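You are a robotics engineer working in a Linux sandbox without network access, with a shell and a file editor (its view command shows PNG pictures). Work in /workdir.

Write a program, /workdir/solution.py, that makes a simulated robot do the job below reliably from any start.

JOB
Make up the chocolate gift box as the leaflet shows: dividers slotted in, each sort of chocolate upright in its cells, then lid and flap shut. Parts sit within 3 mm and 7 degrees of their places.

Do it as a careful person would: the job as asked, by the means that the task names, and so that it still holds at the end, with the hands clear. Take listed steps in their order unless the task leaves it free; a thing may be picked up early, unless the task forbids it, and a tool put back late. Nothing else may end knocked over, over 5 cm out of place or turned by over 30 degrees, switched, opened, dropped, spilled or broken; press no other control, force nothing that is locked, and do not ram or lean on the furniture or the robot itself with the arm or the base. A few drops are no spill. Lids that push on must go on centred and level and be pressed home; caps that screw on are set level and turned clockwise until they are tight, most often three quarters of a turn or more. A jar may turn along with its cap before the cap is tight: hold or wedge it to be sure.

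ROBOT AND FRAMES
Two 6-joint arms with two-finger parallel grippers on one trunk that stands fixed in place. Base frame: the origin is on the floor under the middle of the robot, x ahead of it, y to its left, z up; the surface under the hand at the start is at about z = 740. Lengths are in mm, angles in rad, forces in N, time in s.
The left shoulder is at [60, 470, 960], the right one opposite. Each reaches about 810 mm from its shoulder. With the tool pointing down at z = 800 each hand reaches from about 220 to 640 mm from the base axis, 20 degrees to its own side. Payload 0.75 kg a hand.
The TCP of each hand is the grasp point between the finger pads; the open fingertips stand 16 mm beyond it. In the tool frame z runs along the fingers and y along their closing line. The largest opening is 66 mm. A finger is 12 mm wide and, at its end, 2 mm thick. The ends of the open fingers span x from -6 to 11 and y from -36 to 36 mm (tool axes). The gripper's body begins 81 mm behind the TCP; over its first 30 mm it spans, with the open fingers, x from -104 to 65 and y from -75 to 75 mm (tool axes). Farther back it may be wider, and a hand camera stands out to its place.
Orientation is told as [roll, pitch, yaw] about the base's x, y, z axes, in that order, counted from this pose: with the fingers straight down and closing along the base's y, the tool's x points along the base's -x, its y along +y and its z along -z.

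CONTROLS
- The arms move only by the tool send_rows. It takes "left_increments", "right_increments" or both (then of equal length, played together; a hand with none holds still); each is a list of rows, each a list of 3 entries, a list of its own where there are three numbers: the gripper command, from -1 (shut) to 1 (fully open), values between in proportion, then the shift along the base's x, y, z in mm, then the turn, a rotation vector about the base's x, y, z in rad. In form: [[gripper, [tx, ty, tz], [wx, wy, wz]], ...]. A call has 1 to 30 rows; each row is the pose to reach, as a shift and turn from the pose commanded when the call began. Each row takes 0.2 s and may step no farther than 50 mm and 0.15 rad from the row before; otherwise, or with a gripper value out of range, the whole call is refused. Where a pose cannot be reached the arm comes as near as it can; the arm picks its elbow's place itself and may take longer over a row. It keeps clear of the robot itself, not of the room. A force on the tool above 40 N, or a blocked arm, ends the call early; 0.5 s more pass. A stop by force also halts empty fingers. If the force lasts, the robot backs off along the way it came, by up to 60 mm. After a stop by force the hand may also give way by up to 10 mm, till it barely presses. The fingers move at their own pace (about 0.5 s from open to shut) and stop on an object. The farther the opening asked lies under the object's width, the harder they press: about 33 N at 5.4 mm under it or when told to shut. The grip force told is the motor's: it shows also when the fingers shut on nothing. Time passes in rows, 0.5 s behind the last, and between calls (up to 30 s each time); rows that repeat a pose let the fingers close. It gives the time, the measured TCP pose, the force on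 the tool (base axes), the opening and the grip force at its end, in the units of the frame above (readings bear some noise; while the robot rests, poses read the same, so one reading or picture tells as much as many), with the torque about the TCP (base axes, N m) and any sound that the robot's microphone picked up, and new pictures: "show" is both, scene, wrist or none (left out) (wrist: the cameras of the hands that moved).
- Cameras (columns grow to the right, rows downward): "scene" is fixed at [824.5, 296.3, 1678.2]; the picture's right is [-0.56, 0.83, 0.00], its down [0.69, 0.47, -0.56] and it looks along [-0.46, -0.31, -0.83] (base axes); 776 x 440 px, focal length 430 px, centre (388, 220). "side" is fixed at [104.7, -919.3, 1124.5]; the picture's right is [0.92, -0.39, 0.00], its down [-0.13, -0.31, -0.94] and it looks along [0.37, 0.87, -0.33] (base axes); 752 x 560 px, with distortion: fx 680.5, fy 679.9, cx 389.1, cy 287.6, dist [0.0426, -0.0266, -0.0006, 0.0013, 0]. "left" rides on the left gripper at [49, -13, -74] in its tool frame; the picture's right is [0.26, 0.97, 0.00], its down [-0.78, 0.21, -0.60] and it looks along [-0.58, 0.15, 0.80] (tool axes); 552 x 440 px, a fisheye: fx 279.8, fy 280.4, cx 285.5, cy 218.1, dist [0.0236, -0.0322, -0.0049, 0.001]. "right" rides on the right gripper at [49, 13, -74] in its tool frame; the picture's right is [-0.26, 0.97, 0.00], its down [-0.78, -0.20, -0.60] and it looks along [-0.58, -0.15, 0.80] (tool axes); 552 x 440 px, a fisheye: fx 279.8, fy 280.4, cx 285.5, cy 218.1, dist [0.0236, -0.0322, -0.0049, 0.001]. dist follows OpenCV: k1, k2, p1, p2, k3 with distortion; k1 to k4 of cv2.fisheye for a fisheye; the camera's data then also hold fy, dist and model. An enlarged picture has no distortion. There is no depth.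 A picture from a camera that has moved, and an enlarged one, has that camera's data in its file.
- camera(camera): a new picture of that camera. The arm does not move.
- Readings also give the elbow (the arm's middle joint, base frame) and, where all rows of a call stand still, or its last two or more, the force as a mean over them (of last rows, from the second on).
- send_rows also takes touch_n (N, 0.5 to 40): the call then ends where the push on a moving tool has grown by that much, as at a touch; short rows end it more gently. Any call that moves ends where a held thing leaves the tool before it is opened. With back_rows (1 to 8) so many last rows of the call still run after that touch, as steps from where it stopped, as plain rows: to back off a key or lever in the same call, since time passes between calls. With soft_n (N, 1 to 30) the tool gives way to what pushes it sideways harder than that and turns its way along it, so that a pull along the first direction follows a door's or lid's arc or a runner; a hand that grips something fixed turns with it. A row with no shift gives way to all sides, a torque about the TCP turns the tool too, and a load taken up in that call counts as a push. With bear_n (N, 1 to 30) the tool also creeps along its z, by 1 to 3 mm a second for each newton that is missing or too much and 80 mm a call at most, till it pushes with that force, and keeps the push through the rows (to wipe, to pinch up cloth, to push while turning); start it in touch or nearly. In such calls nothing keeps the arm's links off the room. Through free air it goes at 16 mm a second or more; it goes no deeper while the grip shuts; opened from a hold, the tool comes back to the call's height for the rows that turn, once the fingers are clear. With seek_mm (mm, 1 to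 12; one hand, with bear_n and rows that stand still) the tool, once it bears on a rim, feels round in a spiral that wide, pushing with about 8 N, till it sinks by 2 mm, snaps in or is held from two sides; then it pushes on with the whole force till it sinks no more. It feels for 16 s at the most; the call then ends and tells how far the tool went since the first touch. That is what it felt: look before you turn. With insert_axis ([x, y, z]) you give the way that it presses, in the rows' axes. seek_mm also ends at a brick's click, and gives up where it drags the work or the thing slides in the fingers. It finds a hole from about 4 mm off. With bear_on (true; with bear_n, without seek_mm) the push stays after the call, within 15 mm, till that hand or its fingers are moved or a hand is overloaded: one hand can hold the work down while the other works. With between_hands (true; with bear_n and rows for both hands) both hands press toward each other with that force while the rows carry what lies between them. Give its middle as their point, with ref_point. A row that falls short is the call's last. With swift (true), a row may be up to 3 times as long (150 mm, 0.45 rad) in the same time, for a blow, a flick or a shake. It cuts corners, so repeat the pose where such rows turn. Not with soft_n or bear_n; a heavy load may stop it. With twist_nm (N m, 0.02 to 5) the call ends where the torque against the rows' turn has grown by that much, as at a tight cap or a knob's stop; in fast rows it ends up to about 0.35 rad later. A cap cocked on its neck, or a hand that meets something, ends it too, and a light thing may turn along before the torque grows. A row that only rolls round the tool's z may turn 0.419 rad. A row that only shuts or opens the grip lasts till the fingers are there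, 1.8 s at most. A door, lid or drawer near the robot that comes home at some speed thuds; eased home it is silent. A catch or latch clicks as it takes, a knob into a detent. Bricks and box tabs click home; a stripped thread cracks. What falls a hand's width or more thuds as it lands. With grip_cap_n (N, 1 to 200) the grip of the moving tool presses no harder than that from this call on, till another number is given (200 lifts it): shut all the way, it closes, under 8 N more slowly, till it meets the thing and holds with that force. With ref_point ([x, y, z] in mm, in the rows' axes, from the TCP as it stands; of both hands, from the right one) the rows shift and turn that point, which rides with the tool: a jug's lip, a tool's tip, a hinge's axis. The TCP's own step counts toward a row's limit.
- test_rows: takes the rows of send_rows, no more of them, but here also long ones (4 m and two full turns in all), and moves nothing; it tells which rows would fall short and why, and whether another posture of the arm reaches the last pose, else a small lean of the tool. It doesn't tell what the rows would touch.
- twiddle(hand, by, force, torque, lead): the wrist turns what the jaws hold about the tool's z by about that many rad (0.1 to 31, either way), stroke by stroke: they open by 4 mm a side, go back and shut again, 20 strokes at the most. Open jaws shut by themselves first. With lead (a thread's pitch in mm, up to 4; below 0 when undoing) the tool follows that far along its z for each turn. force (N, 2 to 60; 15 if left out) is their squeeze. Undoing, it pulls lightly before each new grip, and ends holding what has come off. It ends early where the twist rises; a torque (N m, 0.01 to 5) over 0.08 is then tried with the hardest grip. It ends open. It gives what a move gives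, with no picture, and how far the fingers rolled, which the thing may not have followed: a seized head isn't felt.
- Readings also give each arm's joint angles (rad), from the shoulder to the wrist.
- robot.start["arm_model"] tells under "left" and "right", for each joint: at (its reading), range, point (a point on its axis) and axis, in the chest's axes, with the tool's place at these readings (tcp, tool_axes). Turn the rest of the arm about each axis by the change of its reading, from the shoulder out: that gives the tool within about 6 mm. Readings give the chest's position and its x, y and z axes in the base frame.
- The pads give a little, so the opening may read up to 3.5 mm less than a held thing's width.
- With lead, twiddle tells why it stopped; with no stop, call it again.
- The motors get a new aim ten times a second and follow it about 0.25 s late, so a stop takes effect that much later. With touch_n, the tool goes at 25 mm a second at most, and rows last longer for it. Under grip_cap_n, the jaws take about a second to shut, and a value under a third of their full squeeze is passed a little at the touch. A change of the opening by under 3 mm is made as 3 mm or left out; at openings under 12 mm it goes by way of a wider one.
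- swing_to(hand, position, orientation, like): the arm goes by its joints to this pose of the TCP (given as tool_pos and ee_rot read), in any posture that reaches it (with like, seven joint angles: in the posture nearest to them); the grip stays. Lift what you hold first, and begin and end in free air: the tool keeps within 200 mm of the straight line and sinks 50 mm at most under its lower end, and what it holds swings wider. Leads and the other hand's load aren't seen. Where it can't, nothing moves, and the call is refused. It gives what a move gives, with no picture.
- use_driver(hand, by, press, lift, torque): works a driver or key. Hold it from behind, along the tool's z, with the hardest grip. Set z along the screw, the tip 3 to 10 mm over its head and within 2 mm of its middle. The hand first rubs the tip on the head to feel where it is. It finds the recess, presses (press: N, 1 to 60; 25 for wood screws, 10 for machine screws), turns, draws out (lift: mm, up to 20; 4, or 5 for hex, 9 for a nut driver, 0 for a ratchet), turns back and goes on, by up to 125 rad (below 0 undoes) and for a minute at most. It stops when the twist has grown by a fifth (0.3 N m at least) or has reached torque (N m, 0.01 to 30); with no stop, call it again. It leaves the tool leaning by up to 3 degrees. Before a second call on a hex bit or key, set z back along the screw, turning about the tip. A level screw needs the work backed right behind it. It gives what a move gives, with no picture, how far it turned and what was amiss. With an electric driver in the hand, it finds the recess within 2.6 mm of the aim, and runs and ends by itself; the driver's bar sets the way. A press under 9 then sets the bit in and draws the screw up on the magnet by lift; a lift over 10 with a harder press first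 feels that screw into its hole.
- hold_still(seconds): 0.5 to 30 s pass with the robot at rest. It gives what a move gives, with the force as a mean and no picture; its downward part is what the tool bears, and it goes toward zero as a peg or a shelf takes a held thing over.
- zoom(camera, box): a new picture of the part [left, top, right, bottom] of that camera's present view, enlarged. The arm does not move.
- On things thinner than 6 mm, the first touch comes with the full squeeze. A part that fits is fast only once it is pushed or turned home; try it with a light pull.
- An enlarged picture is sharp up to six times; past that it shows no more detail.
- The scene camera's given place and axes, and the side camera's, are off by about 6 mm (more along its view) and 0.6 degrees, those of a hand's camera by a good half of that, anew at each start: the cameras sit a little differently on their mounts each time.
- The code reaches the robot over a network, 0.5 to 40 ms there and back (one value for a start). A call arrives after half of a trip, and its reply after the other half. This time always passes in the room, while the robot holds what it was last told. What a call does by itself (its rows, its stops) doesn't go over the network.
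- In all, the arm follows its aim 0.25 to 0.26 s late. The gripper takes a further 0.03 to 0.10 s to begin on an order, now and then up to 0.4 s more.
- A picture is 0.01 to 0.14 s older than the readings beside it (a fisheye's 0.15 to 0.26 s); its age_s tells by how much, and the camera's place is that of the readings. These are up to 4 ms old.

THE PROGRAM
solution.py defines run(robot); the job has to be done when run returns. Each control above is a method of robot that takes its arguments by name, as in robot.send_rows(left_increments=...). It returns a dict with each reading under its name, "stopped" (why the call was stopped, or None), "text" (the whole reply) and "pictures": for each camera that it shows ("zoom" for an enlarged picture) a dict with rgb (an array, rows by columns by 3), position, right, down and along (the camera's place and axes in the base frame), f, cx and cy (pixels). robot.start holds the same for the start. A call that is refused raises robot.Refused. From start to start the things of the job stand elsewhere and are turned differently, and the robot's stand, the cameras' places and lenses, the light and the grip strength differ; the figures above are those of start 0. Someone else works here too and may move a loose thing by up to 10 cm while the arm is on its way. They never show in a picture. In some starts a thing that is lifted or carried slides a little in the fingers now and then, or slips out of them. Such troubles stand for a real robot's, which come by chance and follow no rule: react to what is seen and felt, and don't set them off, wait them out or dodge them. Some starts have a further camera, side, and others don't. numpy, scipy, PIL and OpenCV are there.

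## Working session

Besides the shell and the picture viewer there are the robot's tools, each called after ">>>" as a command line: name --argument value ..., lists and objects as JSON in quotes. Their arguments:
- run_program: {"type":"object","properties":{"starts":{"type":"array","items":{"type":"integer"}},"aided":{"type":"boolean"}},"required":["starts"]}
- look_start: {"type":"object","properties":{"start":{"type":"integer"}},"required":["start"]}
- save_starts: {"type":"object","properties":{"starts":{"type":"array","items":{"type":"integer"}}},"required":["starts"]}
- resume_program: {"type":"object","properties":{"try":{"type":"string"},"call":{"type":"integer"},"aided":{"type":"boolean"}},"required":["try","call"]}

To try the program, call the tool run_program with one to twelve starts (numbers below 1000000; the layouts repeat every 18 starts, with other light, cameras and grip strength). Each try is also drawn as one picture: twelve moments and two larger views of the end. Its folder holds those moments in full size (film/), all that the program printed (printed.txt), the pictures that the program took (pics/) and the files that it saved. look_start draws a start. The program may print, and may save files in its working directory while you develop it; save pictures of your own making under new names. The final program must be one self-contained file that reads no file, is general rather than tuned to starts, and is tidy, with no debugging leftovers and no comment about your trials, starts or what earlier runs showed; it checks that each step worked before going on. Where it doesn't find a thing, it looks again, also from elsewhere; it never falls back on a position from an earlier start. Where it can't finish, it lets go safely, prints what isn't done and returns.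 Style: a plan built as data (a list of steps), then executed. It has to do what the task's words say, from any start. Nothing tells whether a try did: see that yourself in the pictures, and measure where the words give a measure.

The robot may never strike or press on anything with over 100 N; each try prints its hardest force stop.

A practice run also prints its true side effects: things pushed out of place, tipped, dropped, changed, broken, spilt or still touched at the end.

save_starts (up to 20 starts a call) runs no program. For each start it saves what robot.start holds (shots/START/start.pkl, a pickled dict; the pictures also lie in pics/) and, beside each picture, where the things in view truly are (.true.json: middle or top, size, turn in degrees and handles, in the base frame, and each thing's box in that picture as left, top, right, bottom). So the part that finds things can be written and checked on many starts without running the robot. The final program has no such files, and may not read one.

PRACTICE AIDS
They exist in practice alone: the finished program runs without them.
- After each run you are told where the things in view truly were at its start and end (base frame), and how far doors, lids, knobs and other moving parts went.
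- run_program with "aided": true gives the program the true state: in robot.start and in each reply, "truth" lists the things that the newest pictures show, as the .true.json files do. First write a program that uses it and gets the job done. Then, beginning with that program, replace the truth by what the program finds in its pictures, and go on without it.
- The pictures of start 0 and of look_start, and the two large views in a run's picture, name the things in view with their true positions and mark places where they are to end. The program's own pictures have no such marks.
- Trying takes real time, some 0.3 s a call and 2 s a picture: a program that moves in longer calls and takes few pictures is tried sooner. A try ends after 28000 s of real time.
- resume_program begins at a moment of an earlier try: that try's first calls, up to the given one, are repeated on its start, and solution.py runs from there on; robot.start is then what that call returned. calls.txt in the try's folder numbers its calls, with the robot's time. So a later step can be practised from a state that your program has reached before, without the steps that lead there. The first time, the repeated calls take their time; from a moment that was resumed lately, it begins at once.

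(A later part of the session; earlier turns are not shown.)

```bash
cd /workdir && cat src/l_pack.py && cat src/z_run.py
```

```text
# ------------------------------------------------------------------ packing chocolates
# A chocolate is gripped across its axis. Its lean is the angle, about the closing line, from the
# fingers' line to its axis: zero when gripped from straight above its top. One that lies or stands
# on its head is gripped with the hand leaning one way and set down with it leaning the other way.

BEARING = 13.5              # where along the tool the pads bear on a chocolate
LEANS = np.radians(np.arange(-180, 180, 7.5))
SPINS = np.radians(np.arange(0, 360, 15))
SPUN = frame(about(2, SPINS))
DROPS = (2, 3.5, 5, 6.5, 8)  # how far over a cell's floor the fingers may let go, for want of room to open in it
OFF_CENTRE = 2.1            # how far from its cell's middle a chocolate may be seen to stand
STEP_COST = 7.0             # what one more grip is worth, against cramped poses


def chocolate_hold(lean, shallower=0.0):
    """The pose in the tool of a chocolate that is gripped with this lean."""
    rotation = about(1, np.pi - np.asarray(lean))
    height = np.interp(np.abs(lean), [0.4, 1.0, 2.0], [19.0, 17.0, 12.5])
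    return frame(rotation, (BEARING + shallower) * UP - height[..., None] * rotation[..., 2])


def lean_of(hold):
    return np.arctan2(hold[0, 2], -hold[2, 2])


def askew(hold):
    return abs(hold[1, 2]) > 0.25


def free_cell(bench, chocolate):
    """A cell for this sort that holds no other chocolate, or None. One that was filled before comes last."""
    others = [carry(inv(bench.box), each.middle) for each in bench.chocolates if each is not chocolate]
    return min((cell for cell, (sort, place) in enumerate(CELLS) if sort == chocolate.sort and cell not in bench.packed
                and all(abs(other - place)[:2].max() > 25 for other in others)), key=bench.filled.count, default=None)


def free_spots(work, hand, chocolate=None):
    """A few roomy places on the table or the tray where this hand can set a chocolate down and grip it anew.

    Where its cell is too far off for this hand, they are places that the other one reaches too.
    """
    bench = work.bench
    cell = chocolate and free_cell(bench, chocolate)
    too_far = cell is not None and norm((carry(bench.box, CELLS[cell][1]) - hand.shoulder)[:2]) > 670
    supports = [(x, y, bench.supports([x, y, TABLE], 28)) for x, y in product(range(280, 521, 20), range(-420, 421, 20))]
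    spots = np.array([[x, y, tops[0]] for x, y, tops in supports
                      if tops == [TABLE] or tops == [BOARD_TOP] and y < bench.box[1, 3]])
    standing = [(pose, block, is_round) for pose, block, is_round in bench.obstacles([chocolate]) if block[1, 2] > 0]
    room = np.min([distances(standing, spots + height * UP, 90.0) - spread for height, spread in ((15, 0), (70, 0), (130, 20))]
                  + [30 + distances(bench.obstacles([chocolate]), spots + 14 * UP, 90.0) + 60 * (spots[:, 2] > TABLE)], 0)
    stretch = [(norm(spots[:, :2] - each.shoulder[:2], axis=1) - 400) / 70 for each in (work.hands if too_far else [hand])]
    cost = np.square(stretch).max(0) + ((spots[:, 0] - 400) / 80) ** 2 + 0.004 * (90 - room) ** 2
    chosen, left_behind = [], [chocolate.pose[:3, 3]] if chocolate else []
    for spot in spots[np.argsort(cost)]:
        if len(chosen) < 3 and all(norm(spot - other) > 55 for other in chosen + left_behind):
            chosen.append(spot)
    return chosen


def ways_down(work, hand, chocolate, hold, spots):
    """The cheapest way to set down a chocolate that is held so: (cost, its pose there, its cell or None)."""
    lean, cell = lean_of(hold), free_cell(work.bench, chocolate)
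    balls, ways = gripper_balls(30), [(np.inf, None, None)]

    def consider(cost, poses, cell=None):
        cost = cost + (work.rate_grips(hand, poses @ inv(hold), 34, chocolate, least=2, ample=10) if cell is None else
                       work.rate(hand, poses @ inv(hold), balls, [chocolate, "hand"], least=0.6, ample=3))
        ways.append((cost.min(), poses[cost.argmin()], cell))

    foot = np.r_[chocolate.middle[:2], carry(chocolate.pose, chocolate.hull(0))[:, 2].min()]
    for spot in spots:                  # whatever the grip, it can be set down as it stood or lay
        consider(4 * STEP_COST, flat(*spot) @ SPUN @ shifted(chocolate.pose, -foot))
    if askew(hold):
        return min(ways, key=lambda way: way[0])
    if abs(lean) < 0.55 and cell is not None:
        seen_end_on = 2.5 * np.exp(-((lean - 0.48) / 0.2) ** 2)
        drops = np.repeat(DROPS, len(SPINS))
        poses = shifted(np.tile(work.bench.box @ flat(*CELLS[cell][1]) @ SPUN, (len(DROPS), 1, 1)), np.outer(drops, UP))
        consider(4 * lean ** 2 + seen_end_on + 0.3 * drops, poses, cell)
    for spot in spots:
        for tilt, steps in ((0, 1), (np.pi / 2, 2)):
            for short in (0, 0.2, 0.35):
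                pitch = abs(lean) - tilt - short
                if abs(pitch) < 0.95 and (short == 0 or pitch > 0.45):
                    rotation = about(1, -np.sign(lean) * (tilt + short)) @ turn_onto(
                        about(1, lean - np.pi) @ hold[:3, 2], UP) @ about(1, lean - np.pi) @ hold[:3, :3]
                    lowest = (chocolate.hull(0) @ rotation.T)[:, 2].min()
                    poses = flat(*spot) @ SPUN @ frame(rotation, -10 * rotation[:, 2] * [1, 1, 0] - lowest * UP)
                    cost = STEP_COST * steps + 15 * short ** 2 + 2 * pitch ** 2
                    if tilt:
                        cost = cost + next_grip_cost(work, hand, chocolate, spot, poses[:, :3, 2], balls)
                    consider(cost, poses)
    return min(ways, key=lambda way: way[0])


def lying_turn(axis):
    """The rotation of a lying chocolate whose y axis is level."""
    return about(2, np.arctan2(axis[..., 1], axis[..., 0])) @ about(1, np.pi / 2)


def next_grip_cost(work, hand, chocolate, spot, axes, balls):
    """For each direction in which a chocolate could lie on a spot, the cost of the grip that rights it."""
    turns = lying_turn(axes)
    poses = frame(turns, spot + RADIUS * UP - 12 * turns[..., 2])
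    return np.min([work.rate(hand, poses @ flat(0, 0, 0, spin) @ inv(chocolate_hold(lean)), balls, [chocolate, "hand"], ample=6)
                   for spin in (0, np.pi) for lean in (-0.85, 0.85)], 0)


def turning_cost(hand, tools, loyalty):
    """What it costs to turn the hand to these poses. A wide turn asks for a new look, and costs the loyalty."""
    angles = np.arccos(np.clip(((tools[:, :3, :3] * hand.pose[:3, :3]).sum((1, 2)) - 1) / 2, -1, 1))
    return 0.3 * angles + loyalty * (angles > 0.28)


def plan_grip(work, chocolate, hands, loyalty=0):
    """The cheapest grip on a chocolate, its way down counted in: (cost, hand, tool pose, hold, opening)."""
    pose = chocolate.pose
    if abs(chocolate.axis[2]) < 0.7:
        across = unit(np.cross(UP, chocolate.axis))
        pose = frame(np.stack([np.cross(across, chocolate.axis), across, chocolate.axis], 1), pose[:3, 3])
    best = (np.inf,) + (None,) * 4
    for hand in hands:
        spots, onward = free_spots(work, hand, chocolate), {}
        for opening, shallower, least, penalty in ((44, 0, 2.5, 0), (35, 0, 1, 3), (31, 1.5, 0, 8)):
            if best[0] < penalty + STEP_COST * round(np.arccos(np.clip(chocolate.axis[2], -1, 1)) / (np.pi / 2)) + 2:
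                break
            holds = chocolate_hold(LEANS, shallower)
            tools = (pose @ SPUN)[None] @ inv(holds)[:, None]
            fair = (tools[..., 2, 2] < -0.52) & (abs(tools[..., 2, 1]) < 0.55)
            cost = np.full(fair.shape, np.inf)
            cost[fair] = (work.rate_grips(hand, tools[fair], opening, chocolate, least, least + 6)
                          + penalty + 8 * tools[fair][:, 2, 1] ** 2 + 3 * (1 + tools[fair][:, 2, 2])
                          + turning_cost(hand, tools[fair], loyalty))
            for k in np.flatnonzero(cost.min(1) < best[0]):
                if k not in onward:
                    onward[k] = ways_down(work, hand, chocolate, holds[k], spots)[0]
                if cost[k].min() + onward[k] < best[0]:
                    best = cost[k].min() + onward[k], hand, tools[k, cost[k].argmin()], holds[k], opening
    if best[0] < 6 * STEP_COST:
        return best
    return min(best, plan_any_grip(work, chocolate, hands, loyalty), key=lambda plan: plan[0])


def plan_any_grip(work, chocolate, hands, loyalty):
    """A grip from any side, for a chocolate that is too hemmed in or too far off to be gripped across its axis."""
    turns = np.array([tool_turn(yaw, lean) for yaw in np.radians(np.arange(0, 360, 5)) for lean in np.linspace(-0.95, 0.95, 21)])
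    along = np.minimum(abs(turns[:, :, 1] @ chocolate.axis), 1)
    widths = 2 * RADIUS * np.sqrt(1 - along ** 2) + HEIGHT[chocolate.sort] * along
    best = (np.inf,) + (None,) * 4
    for hand, opening, short in product(hands, (43, 37, 32), (0, 4, 7)):
        tools = frame(turns, chocolate.middle) @ flat(0, 0, -BEARING - short)
        cost = (work.rate_grips(hand, tools, opening, chocolate, least=0, ample=6)
                + turning_cost(hand, tools, loyalty) + 4 * STEP_COST + 0.4 * widths + 0.1 * short ** 2
                + np.where(opening > widths + 3, 30 / np.maximum(opening - widths, 3), np.inf))
        if cost.min() < best[0]:
            best = cost.min(), hand, tools[cost.argmin()], inv(tools[cost.argmin()]) @ chocolate.pose, opening
    return best


def see_chocolate(work, hand, chocolate):
    """Looks at a loose chocolate and corrects what is known of it; returns how much higher this arm sees it."""
    bench = work.bench
    view = work.look(hand, chocolate.middle + block_corners(np.outer([-1, 1], [38, 38, 12])))
    view = view.without(bench.covers(bench.box, view.pose[:3, 3], chocolate.middle))
    tops = bench.supports(chocolate.middle, 30)
    found = likeliest(rank_chocolates(view, rest_guesses([np.r_[chocolate.middle[:2], top] for top in tops]), 20, 8))
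    wanted = [sort for cell, (sort, _) in enumerate(CELLS) if cell not in bench.packed]
    if found is None or found.axis[2] > 0.7 and found.sort not in wanted:
        bench.phantoms.append(chocolate.middle)
        raise Trouble(f"the {chocolate.sort} chocolate isn't where it was")
    lowest = carry(found.pose, found.hull(0))[:, 2].min()
    rise = min((lowest - top for top in tops), key=abs) * UP
    chocolate.sort, chocolate.pose = found.sort, shifted(found.pose, -rise)
    return rise


def see_held_chocolate(hand, view):
    """Corrects the chocolate's pose in the hand."""
    if hand.width < 18:
        raise Trouble("the chocolate is not in the hand")
    if askew(hand.hold):
        return
    fits = []
    for swing in (0, 0.35, -0.35, 0.8, -0.8):
        hold = nudge([0, 0, BEARING, 0, swing, 0]) @ shifted(hand.hold, -BEARING * UP)
        fits.append(fit_chocolate(view, Chocolate(hand.held.sort, hand.pose @ hold), [3, 0.7, 2.5, 0.01, 0.07, 0.01],
                                  hand.pose[:3, :3]))
        if fits[-1][1] > 0.8:
            break
    found, share = max(fits, key=lambda each: each[1])
    if share < 0.45:
        raise Trouble("the chocolate isn't in the hand as it should be")
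    dbg("   hold", (inv(hand.pose) @ found.pose)[:3, 3] - hand.hold[:3, 3], np.degrees([lean_of(hand.hold), lean_of(inv(hand.pose) @ found.pose)]), round(share, 2), len(fits))
    hand.hold = inv(hand.pose) @ found.pose


def lift_chocolate(work, hand, chocolate, hold, height):
    work.bench.chocolates.remove(chocolate)
    hand.take(chocolate, hold, np.array([[0, 0, 12.5, 16.0]]))
    hand.move(shifted(hand.pose, height * UP), step=8)
    see_held_chocolate(hand, work.look(hand, carry(hand.pose @ hold, chocolate.hull(10))))


def pick_chocolate(work, chocolate):
    """Picks a chocolate up; returns the hand and how much higher it sees things there."""
    hands = work.hands if chocolate.middle[1] > -150 else [work.right]
    tool = None
    for loyalty in (2, 12, 50, 50, 50):
        if tool is None:
            cost, hand, tool, hold, opening = plan_grip(work, chocolate, hands)
        hand = hand or work.right
        work.park(work.other(hand))
        hand.opening = 52
        work.travel(hand, work.viewpoint(hand, chocolate.middle, 170) if tool is None else work.backed_off(hand, tool, 42))
        rise, hover, planned = see_chocolate(work, hand, chocolate), hand.pose, tool
        cost, _, tool, hold, opening = plan_grip(work, chocolate, [hand], loyalty * (planned is not None))
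        dbg("   see", chocolate.sort, chocolate.middle, chocolate.axis, rise[2], round(cost, 1), tool is not None and (hand.name, np.degrees(lean_of(hold)).round(), opening, askew(hold)))
        if planned is not None and tool is not None and norm(turn_of(tool[:3, :3] @ hover[:3, :3].T)) < 0.3:
            break
    else:
        raise Trouble(f"no grip on the {chocolate.sort} chocolate can be found")
    tool = shifted(tool, rise)
    hand.opening = opening
    hand.settle(work.backed_off(hand, tool, 20), across=2.5, along=4, tries=2)
    hand.settle(tool, along=1)
    hand.grip(0, cap=5, rows=9)
    lift_chocolate(work, hand, chocolate, hold, 28)
    return hand, rise


def set_on_spot(work, hand, pose, rise):
    chocolate, tool = hand.held, shifted(pose @ inv(hand.hold), rise)
    dbg("   spot", hand.name, pose[:3, 3], pose[:3, 2])
    work.travel(hand, shifted(tool, 22 * UP))
    hand.settle(shifted(tool, 0.5 * UP), across=3, along=1.2, angle=0.05, tries=3)
    hand.grip(hand.width + 14, rows=5)
    hand.take(None)
    posture = np.eye(3) if pose[2, 2] > 0.7 else lying_turn(pose[:3, 2])
    place = carry(pose, 10 * UP)
    chocolate.pose = resting(chocolate.sort, posture, np.r_[place[:2], work.bench.supports(place)[0]])
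    work.bench.chocolates.insert(0, chocolate)
    hand.move(work.backed_off(hand, hand.pose, 30))


def release_in_cell(work, hand):
    """Opens the fingers a little and lifts them. If they wedge between the dividers, they try higher up."""
    for _ in range(3):
        width = hand.width
        hand.grip(width + 3.6, rows=6)
        if hand.width > width + 2.6:
            break
        hand.grip(width - 2, rows=6)
        hand.settle(shifted(hand.pose, 3 * UP), along=1)
    hand.take(None)
    hand.move(shifted(hand.pose, 17 * UP), step=6)
    hand.opening = 50
    hand.move(shifted(hand.pose, 29 * UP))


def set_in_cell(work, hand, pose):
    """Sets the held chocolate into a cell, unless it turns out to have moved in the fingers."""
    place, box, planned = inv(work.bench.box) @ pose, work.bench.box, hand.hold

    def goal(lift):
        return box @ shifted(place, lift * UP) @ inv(hand.hold)

    work.travel(hand, goal(38))
    for _ in range(3):
        view = work.look_at_box(hand)
        box = work.see_box(view)
        see_held_chocolate(hand, view)
        if norm(six_of(inv(planned) @ hand.hold) * [1, 1, 1, 10, 10, 0]) > 2.5:
            return
        far = hand.error(goal(38))[0]
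        hand.settle(goal(30), across=2, along=3, tries=6)
        if far < 14:
            break
    hand.move(goal(3), step=8)
    hand.settle(goal(0), across=0.7, along=1, tries=10)
    dbg("   cell", six_of(inv(box @ levelled(place, FLOOR)) @ hand.pose @ hand.hold) * [1, 1, 1, 57, 57, 57], hand.width, 'yaw', round(np.degrees(yaw_of(place))))
    release_in_cell(work, hand)


def see_in_cell(work, view, box, cell):
    """How far from a cell's middle its chocolate stands; None if none of the right sort is seen upright there."""
    sort, place = CELLS[cell]
    wanted = Chocolate(sort, box @ flat(*place))
    view = view.without(work.bench.covers(box, view.pose[:3, 3], wanted.middle))
    evidence = colour_evidence(view)
    guess = match_chocolate(view, evidence, [wanted], 6)[0][1]
    found, share = max((fit_chocolate(view, start, [3, 3, 0.1, 0.002, 0.002, 0.001], box[:3, :3], CUP_TOP + 1, reach)
                        for start, reach in ((guess, 2.5), (guess, 1.0), (wanted, 1.0))), key=lambda each: each[1])
    offset = carry(inv(box), found.pose[:3, 3])[:2] - place[:2]
    dbg("   placed", cell, sort, offset, round(share, 2), round(face_score(view, evidence, found), 2), truth_near(work.left, found.middle))
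    if share < 0.55 or face_score(view, evidence, found) < 0.1 or wrong_end(view, found) or abs(offset).max() > 7:
        return None
    score = max(match_chocolate(view, evidence, [found], 1)[0][0], 0.5)
    rivals = [(score + 2.5 * share, found)] + rank_chocolates(view, rest_guesses([wanted.pose[:3, 3]]), 8, 1.5, in_cell=True)
    best = max(rivals, key=lambda rival: rival[0] + 0.35 * min(rival[1].axis[2], 0))[1]
    return offset if best.axis[2] > 0.7 else None


def note_cell(bench, cell, offset):
    bench.packed.pop(cell, None)
    if offset is not None:
        bench.packed[cell] = Chocolate(CELLS[cell][0], flat(*CELLS[cell][1] + np.r_[offset, 0]))


def check_cell(work, hand, cell):
    """Looks at a cell and notes it as packed; returns the box's pose in that view and the chocolate's offset."""
    view = work.look_at_box(hand)
    sort, place = CELLS[cell]
    wanted = Chocolate(sort, work.bench.box @ flat(*place))
    box = work.see_box(view.without([carry(wanted.pose, wanted.hull(4))]))
    offset = see_in_cell(work, view, box, cell)
    note_cell(work.bench, cell, offset)
    if offset is None:
        raise Trouble(f"the {sort} chocolate doesn't stand in its cell")
    return box, np.r_[offset, 0]


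def draw_to_middle(work, cell, offset, hands):
    """Grips a chocolate by its shoulders and draws it to the middle of its cell; returns the hand."""
    bench, options = work.bench, []
    grips = np.array([grip_pose(CELLS[cell][1] + 20 * UP, spin, lean) for spin in SPINS for lean in (0, -0.15, 0.15, -0.3, 0.3)])
    for hand in hands:
        cost = sum(work.rate(hand, bench.box @ poses, gripper_balls(31), [bench.packed[cell], "hand"], least=-1.5, ample=2)
                   for poses in (shifted(grips, offset), grips))
        options.append((cost.min() + 0.6 * hands.index(hand), hand, grips[cost.argmin()]))
    cost, hand, grip = min(options, key=lambda option: option[0])
    if not np.isfinite(cost):
        raise Trouble("the fingers have no room to centre a chocolate")
    work.park(work.other(hand))
    hand.opening = 31
    work.travel(hand, bench.box @ shifted(grip, offset + 34 * UP))
    box, offset = check_cell(work, hand, cell)
    if norm(offset) > OFF_CENTRE - 0.2:
        hand.settle(box @ shifted(grip, offset + 9 * UP), across=0.8, along=2, tries=6)
        hand.settle(box @ shifted(grip, offset), across=1, along=0.8, tries=5)
        hand.grip(0, cap=5, rows=9)
        if hand.width > 18:
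            hand.settle(box @ shifted(grip, 1.5 * UP), across=0.6, along=1.2, tries=8)
        release_in_cell(work, hand)
    return hand


def settle_cell(work, hand, cell):
    """Checks a chocolate in its cell, and centres it where it stands too far out."""
    for attempt in range(5):
        offset = check_cell(work, hand, cell)[1]
        if norm(offset) < OFF_CENTRE + 0.1 * attempt:
            return
        hand = draw_to_middle(work, cell, offset, [hand, work.other(hand)])
    raise Trouble(f"the {CELLS[cell][0]} chocolate can't be centred")


def pack_chocolate(work, count):
    """Handles chocolates, strays in the box from the top down and then the easiest first, until so many are packed."""
    bench = work.bench
    for _ in range(7):
        if len(bench.packed) >= count:
            return
        if not bench.chocolates:
            raise Trouble("no loose chocolate is in sight")
        chocolate = min(bench.chocolates, key=lambda each: 3 * count_near(bench.misses, each.middle) - round(each.axis[2])
                        + norm(each.middle - bench.box[:3, 3]) / 1000
                        - bench.in_box(each.middle) * (3 + (each.middle[2] - TABLE) / 15))
        bench.misses.append(chocolate.middle)
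        hand, rise = (pick_stray if bench.in_box(chocolate.middle) else pick_chocolate)(work, chocolate)
        bench.misses.pop()
        for _ in range(4):
            cost, pose, cell = ways_down(work, hand, chocolate, hand.hold, free_spots(work, hand, chocolate))
            if pose is None:
                raise Trouble("there is no place to set the chocolate down")
            if cell is None:
                set_on_spot(work, hand, pose, rise)
            else:
                set_in_cell(work, hand, pose)
            if hand.held is None:
                break
        else:
            raise Trouble("the chocolate keeps sliding in the fingers")
        if cell is not None:
            bench.filled.append(cell)
            settle_cell(work, hand, cell)
    raise Trouble("a chocolate doesn't come to stand in its cell")


# ------------------------------------------------------------------ the plan

@dataclass
class Step:
    """An action checks its own result, and raises Trouble where it is amiss."""
    name: str
    action: object
    arguments: tuple = ()
    attempts: int = 6


PLAN = [Step("measure the fingers", Worker.measure_fingers, attempts=2),
        Step("find the box", Worker.find_box, attempts=2),
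        Step("calibrate the arms", Worker.calibrate, attempts=3),
        Step("survey the table", survey),
        Step("draw the box near", draw_box_near),
        *[Step(f"slot in divider {slot + 1} ({kind})", seat_divider, (slot,)) for slot, (kind, _) in enumerate(SLOTS)],
        *[Step(f"pack chocolate {count}", pack_chocolate, (count,)) for count in range(1, len(CELLS) + 1)],
        Step("inspect the box", inspect_box),
        Step("shut the lid", shut_lid, attempts=4),
        Step("shut the flap", shut_flap, attempts=3)]


def perform(work, step):
    """Tries a step, taking stock after each failure; tells whether it was done."""
    for attempt in range(step.attempts):
        try:
            if attempt:
                take_stock(work, attempt)
            step.action(work, *step.arguments)
            return True
        except Exception as trouble:
            print(f"{step.name}: {trouble}")
    return False


def run(robot):
    work, undone = Worker(robot), list(PLAN)
    while undone and perform(work, undone[0]):
        undone.pop(0)
    try:
        free_hands(work, keep_divider=False)
    except Exception as trouble:
        print(f"the hands could not be cleared: {trouble}")
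    print("Not done: " + ", ".join(step.name for step in undone) if undone else "The box is made up and shut.")
```

```bash
cd /workdir && ls runs | tail -4 && cat src/e_choc.py src/i_survey.py
```

```text
042_start61
043_start61
044_start61
045_start61


# ------------------------------------------------------------------ chocolates

HEIGHT = {"foil": 27.0, "star": 25.0, "nut": 24.0}
RADIUS, CUP_TOP = 13.5, 10.7
CIRCLE = np.stack([np.cos(np.arange(24) * np.pi / 12), np.sin(np.arange(24) * np.pi / 12)], 1)


def lathed(*profile):
    return np.array([[*(radius * way), z] for radius, z in profile for way in CIRCLE])


# Each sort as convex pieces from the bottom up: (colour, corners).
CUP = ("cocoa", lathed((13.25, 0), (14.8, CUP_TOP)))
SHOULDERS = {"foil": (11.05, 25.15), "star": (11.95, 24.65), "nut": (RADIUS, 21.65)}     # the rims of the top faces
PIECES = {"foil": [CUP, ("red", lathed((RADIUS, CUP_TOP), (RADIUS, 19.9), SHOULDERS["foil"], (1, 26.9)))],
          "star": [CUP, ("cream", lathed((RADIUS, CUP_TOP), (RADIUS, 22.6), SHOULDERS["star"])),
                   ("star", lathed((4.5, 25.5)))],
          "nut": [CUP, ("cocoa", lathed((RADIUS, CUP_TOP), SHOULDERS["nut"], (3, 23.5))),
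                  ("orange", lathed((3.9, 23.8), (2.9, 26), (1, 27)))]}
SOLES = {"foil": lathed((13, 0)), "star": lathed((10.5, 0)), "nut": lathed((10.5, 0))}
FACES = {"foil": [("red", lathed((3, 26.5), (8, 25.7)))],           # the colours of each sort's top
         "star": [("cream", lathed((10, 24.7))), ("star", lathed((1, 25.3), (2.5, 25.3)))],
         "nut": [("cocoa", lathed((8, 22.6))), ("orange", lathed((1, 26.8), (2, 26.4)))]}
POSTURES = ([np.eye(3), about(0, np.pi)]
            + [about(2, yaw) @ about(1, np.pi / 2) for yaw in np.radians(np.arange(0, 360, 22.5))])
WEDGED = [about(2, yaw) @ about(1, tilt) for yaw in np.radians(np.arange(0, 360, 30)) for tilt in (0.85, 2.3)]


@dataclass(eq=False)
class Chocolate:
    """The pose has its origin under the cup and z toward the top."""
    sort: str
    pose: np.ndarray

    @property
    def middle(self):
        return carry(self.pose, [0, 0, HEIGHT[self.sort] / 2])

    @property
    def axis(self):
        return self.pose[:3, 2]

    def hull(self, margin=0.5):
        """Corners round it, in its own frame."""
        return lathed((RADIUS + margin, -margin), (RADIUS + margin, HEIGHT[self.sort] + margin))


def resting(sort, posture, place):
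    """The pose of a chocolate that rests in this posture with its middle over a point of its support."""
    half = HEIGHT[sort] / 2
    return frame(posture, place + UP * (half * abs(posture[2, 2]) + RADIUS * norm(posture[:2, 2])) - half * posture[:, 2])


def layers(sort, pose):
    """A chocolate's pieces from the back to the front, for a pose in the camera's frame."""
    height = inv(pose)[2, 3]
    cup, body, *garnish = PIECES[sort]
    if height > CUP_TOP + 8:
        return [cup, body] + garnish * int(height > 45 or sort == "nut")
    return garnish * (sort == "nut") + [body, cup] + [(sort + " sole", SOLES[sort])] * int(height < -8)


def colour_evidence(view):
    """For each colour of a chocolate, how much each pixel speaks for it rather than for the background."""
    red, dark = ramp(view.ruddy, 0.85, 1.15), ramp(view.light, 0.62, 0.48)
    thin = cv2.morphologyEx(view.light, cv2.MORPH_BLACKHAT, np.ones((9, 9)))      # blur thins the colour of dark lines
    cocoa = ramp(view.ruddy + 0.1 * dark + 0.5 * thin, 0.32, 0.46) * (1 - red)
    bright = ramp(view.light, 0.42, 0.55) * (1 - cocoa) * (1 - red)
    cream = bright * ramp(view.yellow + 0.4 * ramp(view.light, 0.85, 1.05) ** 2, 0.13, 0.25) * ramp(view.yellow, 0.8, 0.55)
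    orange = (ramp(view.light + 0.14 * ramp(view.yellow, 0.8, 1.3), 0.38, 0.48)     # in shadow it is dim but still yellow
              * ramp(view.yellow, 0.45, 0.62) * ramp(view.ruddy, 0.55, 0.42))
    maps = {"cocoa": 1.8 * cocoa + 0.8 * red - 0.8 - 1.5 * orange, "red": 2.2 * red + 0.8 * cocoa - 1 - 1.5 * orange,
            "cream": 0.9 * cream - 0.3 - 0.6 * np.maximum(cocoa, red), "orange": 5 * orange - 1,
            "star": 3 * np.maximum(cocoa, red) - 0.5,
            "foil sole": 1.5 * np.maximum(cocoa, red) - 0.6, "star sole": np.maximum(cream, 1.3 * cocoa) - 0.4,
            "around": -np.maximum(cocoa, red)}
    maps["nut sole"] = maps["cocoa"]
    return {colour: (image * (view.hidden == 0)).astype(np.float32) for colour, image in maps.items()}


def painted(view, sort, pose, size, to_patch):
    """Masks of the colours that a chocolate shows in a patch of the picture."""
    labels, pieces = np.zeros((size, size), np.uint8), layers(sort, pose)
    for number, (_, corners) in enumerate(pieces, 1):
        pixels = 16 * to_patch(view.pixel(carry(pose, corners)))
        cv2.fillConvexPoly(labels, cv2.convexHull(pixels.astype(np.int32)), number, shift=4)
    inside = (labels > 0).astype(np.float32)
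    around = cv2.dilate(inside, np.ones((9, 9))) - cv2.dilate(inside, np.ones((3, 3)))
    return [("around", around)] + [(colour, inside * (labels == number)) for number, (colour, _) in enumerate(pieces, 1)]


def match_chocolate(view, evidence, guesses, within):
    """Slides each guess over the picture; returns (score, chocolate) pairs, the best first. A fair score is 0.5."""
    seen = carry(inv(view.pose), guesses[0].middle)
    way = unit(seen)
    across = unit(np.cross([0, 1, 0], way))
    axes = np.stack([across, np.cross(way, across)])
    pixel = view.pixel(seen)
    stretch = (view.pixel(seen + axes) - pixel)                     # pixels for each mm across the view
    steps = np.arange(-24 - within, 24.5 + within)
    grid = pixel + np.stack(np.meshgrid(steps, steps), -1) @ stretch
    patches = {colour: sample(image, grid) * view.clear(grid) for colour, image in evidence.items()}
    to_patch = lambda pixels: (pixels - pixel) @ inv(stretch) + 24
    matches = []
    for guess in guesses:
        masks = painted(view, guess.sort, inv(view.pose) @ guess.pose, 49, to_patch)
        scores = sum(cv2.matchTemplate(patches[colour], mask, cv2.TM_CCORR) for colour, mask in masks) / 600
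        shift = (np.array(np.unravel_index(scores.argmax(), scores.shape))[::-1] - within) @ axes @ view.pose[:3, :3].T
        sight = guess.middle + shift - view.pose[:3, 3]
        level = shift - sight * shift[2] / min(sight[2], -0.3 * norm(sight))
        matches.append((scores.max(), Chocolate(guess.sort, shifted(guess.pose, level))))
    return sorted(matches, key=lambda match: -match[0])


def face_score(view, evidence, chocolate):
    """Above zero where a picture shows the colours of this chocolate's top."""
    return min(sample(evidence[colour], view.spot(carry(chocolate.pose, points))).mean()
               for colour, points in FACES[chocolate.sort])


def inside_by(hull, pixels):
    return np.array([cv2.pointPolygonTest(hull, tuple(pixel), True) for pixel in pixels])


def chocolate_edges(view, sort, pose, reach, above=-1.0):
    """The outlines of a chocolate's pieces, where a picture shows them; from far off they are told by their colours."""
    spacing = max(1.5, 0.8 * view.focal / pose[2, 3])
    fine = reach <= 1.3 * spacing + 2
    pieces = [piece for piece in layers(sort, pose) if piece[0] in view.outlines]
    hulls = [cv2.convexHull(view.pixel(carry(pose, corners)).astype(np.float32)) for _, corners in pieces]
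    found = []
    for k, (colour, corners) in enumerate(pieces):
        points, pixels, normals = outline(view, pose, corners, spacing)
        over = [inside_by(hull, pixels) > -1 for hull in hulls]
        shown = view.clear(pixels) & ~np.any(over[k + 1:], 0) & (points[:, 2] > above)
        kinds = [(view.outlines[colour], shown)]
        if colour == "cocoa" and k:
            inner = shown & np.any(over[:k], 0)
            kinds = [(view.outlines[colour], shown & ~inner)] + [(view.colour, inner)] * (sort != "nut")
        found += [find_edges(view, view.colour if fine else image, points[where], pixels[where], normals[where], reach, 0.06)
                  for image, where in kinds]
    expected = sum(edges.expected for edges in found)
    if fine and inv(pose)[2, 3] > 50:
        points, pixels, normals = outline(view, pose, lathed(SHOULDERS[sort]), spacing)
        inner = view.clear(pixels) & (inside_by(hulls[1], pixels) > reach + 1)
        found.append(find_edges(view, view.colour, points[inner], pixels[inner], normals[inner], reach, 0.035))
        expected += len(found[-1].points)
    return Edges(view, *(np.vstack([getattr(edges, name) for edges in found])
                         for name in ("points", "pixels", "normals")), expected)


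def fit_chocolate(view, guess, spread, axes=np.eye(3), above=-1.0, reach=2.5):
    """Fits a chocolate's outlines above a height. Spread: how far it may be off along and about the axes."""
    def moved(x):
        return frame(turn(axes @ x[3:]), guess.middle + axes @ x[:3]) @ shifted(guess.pose, -guess.middle)

    scale = view.focal / norm(guess.middle - view.pose[:3, 3])
    x, _, found = fit(lambda x: [inv(view.pose) @ moved(x)],
                      lambda poses, reach: [chocolate_edges(view, guess.sort, poses[0], reach, above)],
                      spread, narrowing(max(reach * scale, 4)))
    return Chocolate(guess.sort, moved(x)), share_agreeing(found, [inv(view.pose) @ moved(x)])


def wrong_end(view, each):
    """Whether a foiled chocolate shows the camera its other end: the top is plain red, the sole striped or brown."""
    facing = each.axis @ unit(view.pose[:3, 3] - each.middle)
    ring = about(2, np.arange(192) * np.pi / 96) @ [8.0, 0.0, 26.0 * (facing > 0)]
    pixels = view.spot(carry(each.pose, ring))
    pixels = pixels[view.clear(pixels)]
    if each.sort != "foil" or abs(facing) < 0.5 or len(pixels) < 100:
        return False
    ruddy = sample(view.ruddy, pixels)
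    plain_red = np.median(ruddy) - 2 * np.median(abs(ruddy - np.roll(ruddy, 4))) > 1.4
    return plain_red != (facing > 0)


def deeply_coloured(view, each):
    """Whether a chocolate's outline holds true cocoa or red, or a star's face; a cell in shadow is merely brownish."""
    inside = np.zeros(view.hidden.shape, np.uint8)
    cv2.fillConvexPoly(inside, cv2.convexHull(view.spot(carry(each.pose, each.hull())).astype(np.int32)), 1)
    ruddy = view.ruddy[(inside > 0) & (view.hidden == 0)]
    return len(ruddy) > 0.4 * inside.sum() and (
        np.mean(ruddy > 0.48) > (0.12 if each.sort == "star" else 0.45)
        or each.sort == "star" and face_score(view, colour_evidence(view), each) > 0.1)


def rest_guesses(places, postures=POSTURES):
    return [Chocolate(sort, resting(sort, posture, place)) for place in places for sort in HEIGHT for posture in postures]


def rank_chocolates(view, guesses, within, height, tilt=0.06, in_cell=False):
    """The chocolates that a close picture may show near these guesses: (merit, chocolate), the best first.

    The guesses may be off by so much across the view, in height and in tilt.
    """
    def judged(guess, reach):
        spread = [5, 5, height, tilt, tilt, 0.3 if abs(guess.axis[2]) < 0.7 else 0.01]
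        cup_in_the_dark = in_cell and guess.axis[2] > 0.7
        each, share = fit_chocolate(view, guess, spread, above=(CUP_TOP + 1) * cup_in_the_dark - 0.5, reach=reach)
        score = match_chocolate(view, evidence, [each], 1)[0][0] - 0.45 * wrong_end(view, each)
        return (score + 2.5 * share) * (share > 0.45), each

    evidence, rivals = colour_evidence(view), []
    matches = match_chocolate(view, evidence, guesses, within)
    for score, each in matches:
        if score > max(0.15, matches[0][0] - 0.45) and len(rivals) < 7 and not any(
                each.sort == rival.sort and each.axis @ rival.axis > 0.6 for rival in rivals):
            rivals.append(each)
    fits = [judged(each, 2.5) for each in rivals]
    if fits:                            # a highlight can lead a fit astray, so all start once more from the best
        middle = max(fits, key=lambda each: each[0])[1].middle
        fits += [judged(Chocolate(each.sort, shifted(each.pose, middle - each.middle)), 1.0) for each in rivals]
    return sorted(fits, key=lambda each: -each[0])


def likeliest(rivals):
    """The best of (merit, chocolate) pairs, or None if none is good enough."""
    merit, each = max(rivals, key=lambda rival: rival[0], default=(0, None))
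    return each if merit > 1.9 else None


def chocolate_marks(view, evidence):
    """Points of the table near which a picture shows chocolate colours."""
    x, y = np.meshgrid(np.arange(180, 740, 3.0), np.arange(-600, 600, 3.0))
    points = np.stack([x, y, np.full_like(x, TABLE + 20)], -1)
    pixels, depth = view.spot(points), carry(inv(view.pose), points)[..., 2]
    brown = sample(np.maximum(evidence["cocoa"], evidence["red"]), pixels) > 0
    seen = view.clear(pixels) & (depth > 50) & (view.focal > 0.45 * depth) & (x > 200)
    strength = cv2.GaussianBlur(np.float32(brown & seen), (0, 0), 2.3)
    return points[(strength > 0.05) & (strength >= ndimage.maximum_filter(strength, 7))]


# ------------------------------------------------------------------ surveying the table

# Where to look: hand, point of the table, slant from straight down, and bearing of the sight.
SURVEY = [("right", 560, -130, 0.6, 0), ("right", 560, -370, 0.55, 0), ("right", 330, -370, 0.3, 0),
          ("right", 330, -130, 0.25, 0), ("right", 330, -90, 0.75, 1.2), ("left", 330, 370, 0.5, np.pi),
          ("left", 440, 370, 0.6, 0), ("left", 580, 330, 0.7, 0), ("left", 540, 130, 0.6, 0),
          ("left", 320, 160, 0.3, 0), ("left", 330, -250, 0.8, -1.3)]
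RAIL = solid([[[-55, -7, 0], [55, 7, 8]]], [PLAIN], [])


def mosaic(views, image_of, height):
    """Points of a level plane, 2 mm apart, and what the best view of each shows there; zero where none does."""
    x, y = np.meshgrid(np.arange(205, 800, 2.0), np.arange(-640, 680, 2.0))
    points = np.stack([x, y, np.full_like(x, height)], -1)
    values, nearest = np.zeros(x.shape, np.float32), np.full(x.shape, 560.0)
    for view in views:
        seen = carry(inv(view.pose), points.reshape(-1, 3)).reshape(points.shape)
        pixels, far = view.pixel(seen), norm(seen, axis=-1) ** 1.5 / np.sqrt(view.pose[2, 3] - height)
        better = view.clear(pixels) & (seen[..., 2] > 50) & (far < nearest)
        values[better], nearest[better] = sample(np.float32(image_of(view)), pixels)[better], far[better]
    return points, values


def find_boards(views):
    """The poses of the tray, on the right, and the rack, on the left. Both have a wooden border."""
    points, wood = mosaic(views, lambda view: ramp(view.yellow, 0.02, 0.22) * (view.ruddy < 0.42), BOARD_TOP)
    wood, steps = cv2.copyMakeBorder(wood, *[90] * 4, cv2.BORDER_CONSTANT), np.arange(-180, 181, 2.0)
    around, boards = np.stack(np.meshgrid(steps, steps), -1), {}
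    for yaw in np.radians(np.arange(-90, 90, 1.5)):
        outside = (abs(around @ about(2, yaw)[:2, :2]) - BOARD_HALF).max(-1)
        border = np.float32(np.sign(outside) * (abs(outside) < 9))
        scores = -cv2.matchTemplate(wood, border, cv2.TM_CCORR) / (border < 0).sum()
        for side in (-1, 1):
            likely = np.where((side * (points[..., 1] - 80) > 0) & (abs(points[..., 1]) < 560), scores, 0)
            if likely.max() > boards.get(side, [0.15])[0]:
                boards[side] = likely.max(), flat(*points.reshape(-1, 3)[likely.argmax()], yaw)
    dbg("   boards", [(round(score, 2), pose[:2, 3], round(np.degrees(yaw_of(pose)))) for score, pose in boards.values()])
    if len(boards) < 2:
        raise Trouble("the tray or the rack is not in sight")
    return [pose for _, pose in boards.values()]


def fit_divider(view, divider, off):
    """A standing divider's pose as this picture shows it, set upright, and the share of its edges that agree."""
    start = inv(view.pose) @ divider.pose
    x, _, found = fit(lambda x: [start @ nudge(x)],
                      lambda poses, reach: [solid_edges(view, DIVIDERS[divider.kind], poses[0], reach, [(RAIL, poses[0])])],
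                      [off, off, 3, 0.07, 0.02, off / 120], narrowing(off * view.focal / start[2, 3].clip(80)))
    pose = divider.pose @ nudge(x)
    return levelled(pose @ flat(0, 0, DIVIDER_HIGH / 2), pose[2, 3]), share_agreeing(found, [start @ nudge(x)])


def find_dividers(bench, views):
    """Standing dividers, told by their gold faces. Part of a long one may pass for a short one, so the long come first."""
    sightings, found = [], []
    for view in views:
        points, gold = mosaic([view], lambda view: (view.yellow > 0.95) & (view.ruddy < 0.36), BOARD_TOP + 12)
        gold = ndimage.binary_opening(gold > 0.5)
        labels, count = ndimage.label(ndimage.binary_dilation(gold, iterations=2))
        for patch in (points[gold & (labels == label)] for label in range(1, count + 1)):
            middle, sizes, angle = cv2.minAreaRect(patch[:, :2].astype(np.float32))
            kind = min(DIVIDER_HALF, key=lambda kind: abs(2 * DIVIDER_HALF[kind] - max(sizes)))
            guess = flat(*middle, bench.supports(patch.mean(0))[0], np.radians(angle + 90 * (sizes[1] > sizes[0])))
            ends = carry(guess, [[side * (max(sizes) / 2 + 8), 0, 16] for side in (-1, 1)])
            if abs(2 * DIVIDER_HALF[kind] - max(sizes)) < 18 and len(patch) > 100 and view.clear(view.spot(ends)).all():
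                pose, share = fit_divider(view, Divider(kind, guess), 6)
                sightings.append((share + 0.15 * (kind == "long"), Divider(kind, pose)))
    for merit, new in sorted(sightings, key=lambda sighting: -sighting[0]):
        if merit > 0.5 and all((abs(carry(inv(old.pose), new.pose[:3, 3])[:2]) > [90, 22]).any() for old in found):
            found.append(new)
    return found


def find_chocolates(bench, views):
    """Loose chocolates, the surest first. The other views tell whether one near a board's edge is on it or behind it."""
    def plain_in(view, each):
        sight = each.middle - view.pose[:3, 3]
        return unit(sight)[2] < -0.4 and view.clear(view.spot(carry(each.pose, each.hull()))).mean() > 0.6

    evidence, sightings, found = {view: colour_evidence(view) for view in views}, [], []
    for view in views:
        for mark, top in product(chocolate_marks(view, evidence[view]), (TABLE, BOARD_TOP)):
            place = np.r_[view.ground(view.spot(mark), top + 14)[:2], top]
            if top not in bench.supports(place, 14) or np.median(sample(view.light, view.spot(lathed((25, 0)) + place))) < 0.45:
                continue
            score, each = match_chocolate(view, evidence[view], rest_guesses([place]), 12)[0]
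            if score > 0.2 and plain_in(view, each) and each.middle[0] > 200 and top in bench.supports(each.middle, 9):
                share = fit_chocolate(view, each, [3, 3, 3, 0.03, 0.03, 0.2])[1]
                if share > max(0.55, 1 - score):
                    scores = [match_chocolate(other, evidence[other], [each], 3)[0][0] for other in views if plain_in(other, each)]
                    sureness = share * np.clip(scores, -0.05, 0.9).sum() * 0.2 ** count_near(bench.phantoms, each.middle)
                    sightings.append((sureness, unit(each.middle - view.pose[:3, 3]), each))
    for _, sight, each in sorted(sightings, key=lambda sighting: -sighting[0]):
        gaps = [each.middle - other.middle for other in found]
        if all(norm(gap[:2]) > 23 and norm(np.cross(gap, sight)) > 14 for gap in gaps):
            found.append(each)
    return found


def sidestep(attempt):
    """A shift along x and y, so that each further attempt looks from other places."""
    return 35 * min(attempt, 1) * about(2, 2.4 * attempt)[:2, 0]


def wall_sights(work):
    """Where to look for what lies close by the box's walls; behind it, the sight has to pass under the lid."""
    for x, y, slant in ((0, -HALF_Y - 20, 0.3), (HALF_X + 20, 0, 0.3), (-HALF_X - 20, 0, 0.3), (0, HALF_Y + 20, 0.9)):
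        point = carry(work.bench.box, [x, y, 0])
        inward = work.bench.box[:3, 3] - point
        hand = min(work.hands, key=lambda hand: norm(point - 1.5 * inward - hand.shoulder))
        yield hand.name, *point[:2], slant, np.arctan2(inward[1], inward[0])


def survey(work, attempt=0):
    """Looks over the table, and notes the boards, the dividers and the chocolates that are still loose."""
    bench, views = work.bench, []
    dx, dy = sidestep(attempt)
    for name, x, y, slant, azimuth in sorted([*SURVEY, *wall_sights(work)], key=lambda sight: sight[0] == "left"):
        hand = getattr(work, name)
        work.park(work.other(hand))
        hand.opening = OPEN
        view = work.look_down(hand, (x + dx, y + dy, TABLE), 180, 330, slant=slant, azimuth=azimuth + dy / 100)
        view.hide(carry(inv(view.pose) @ bench.box, loop(HALF_X + 6, HALF_Y + 6, RIM)))
        views.append(view)
    bench.boards = bench.boards or find_boards(views)
    bench.dividers = find_dividers(bench, views)
    bench.chocolates = find_chocolates(bench, views)[:len(CELLS) - len(bench.packed)]
```

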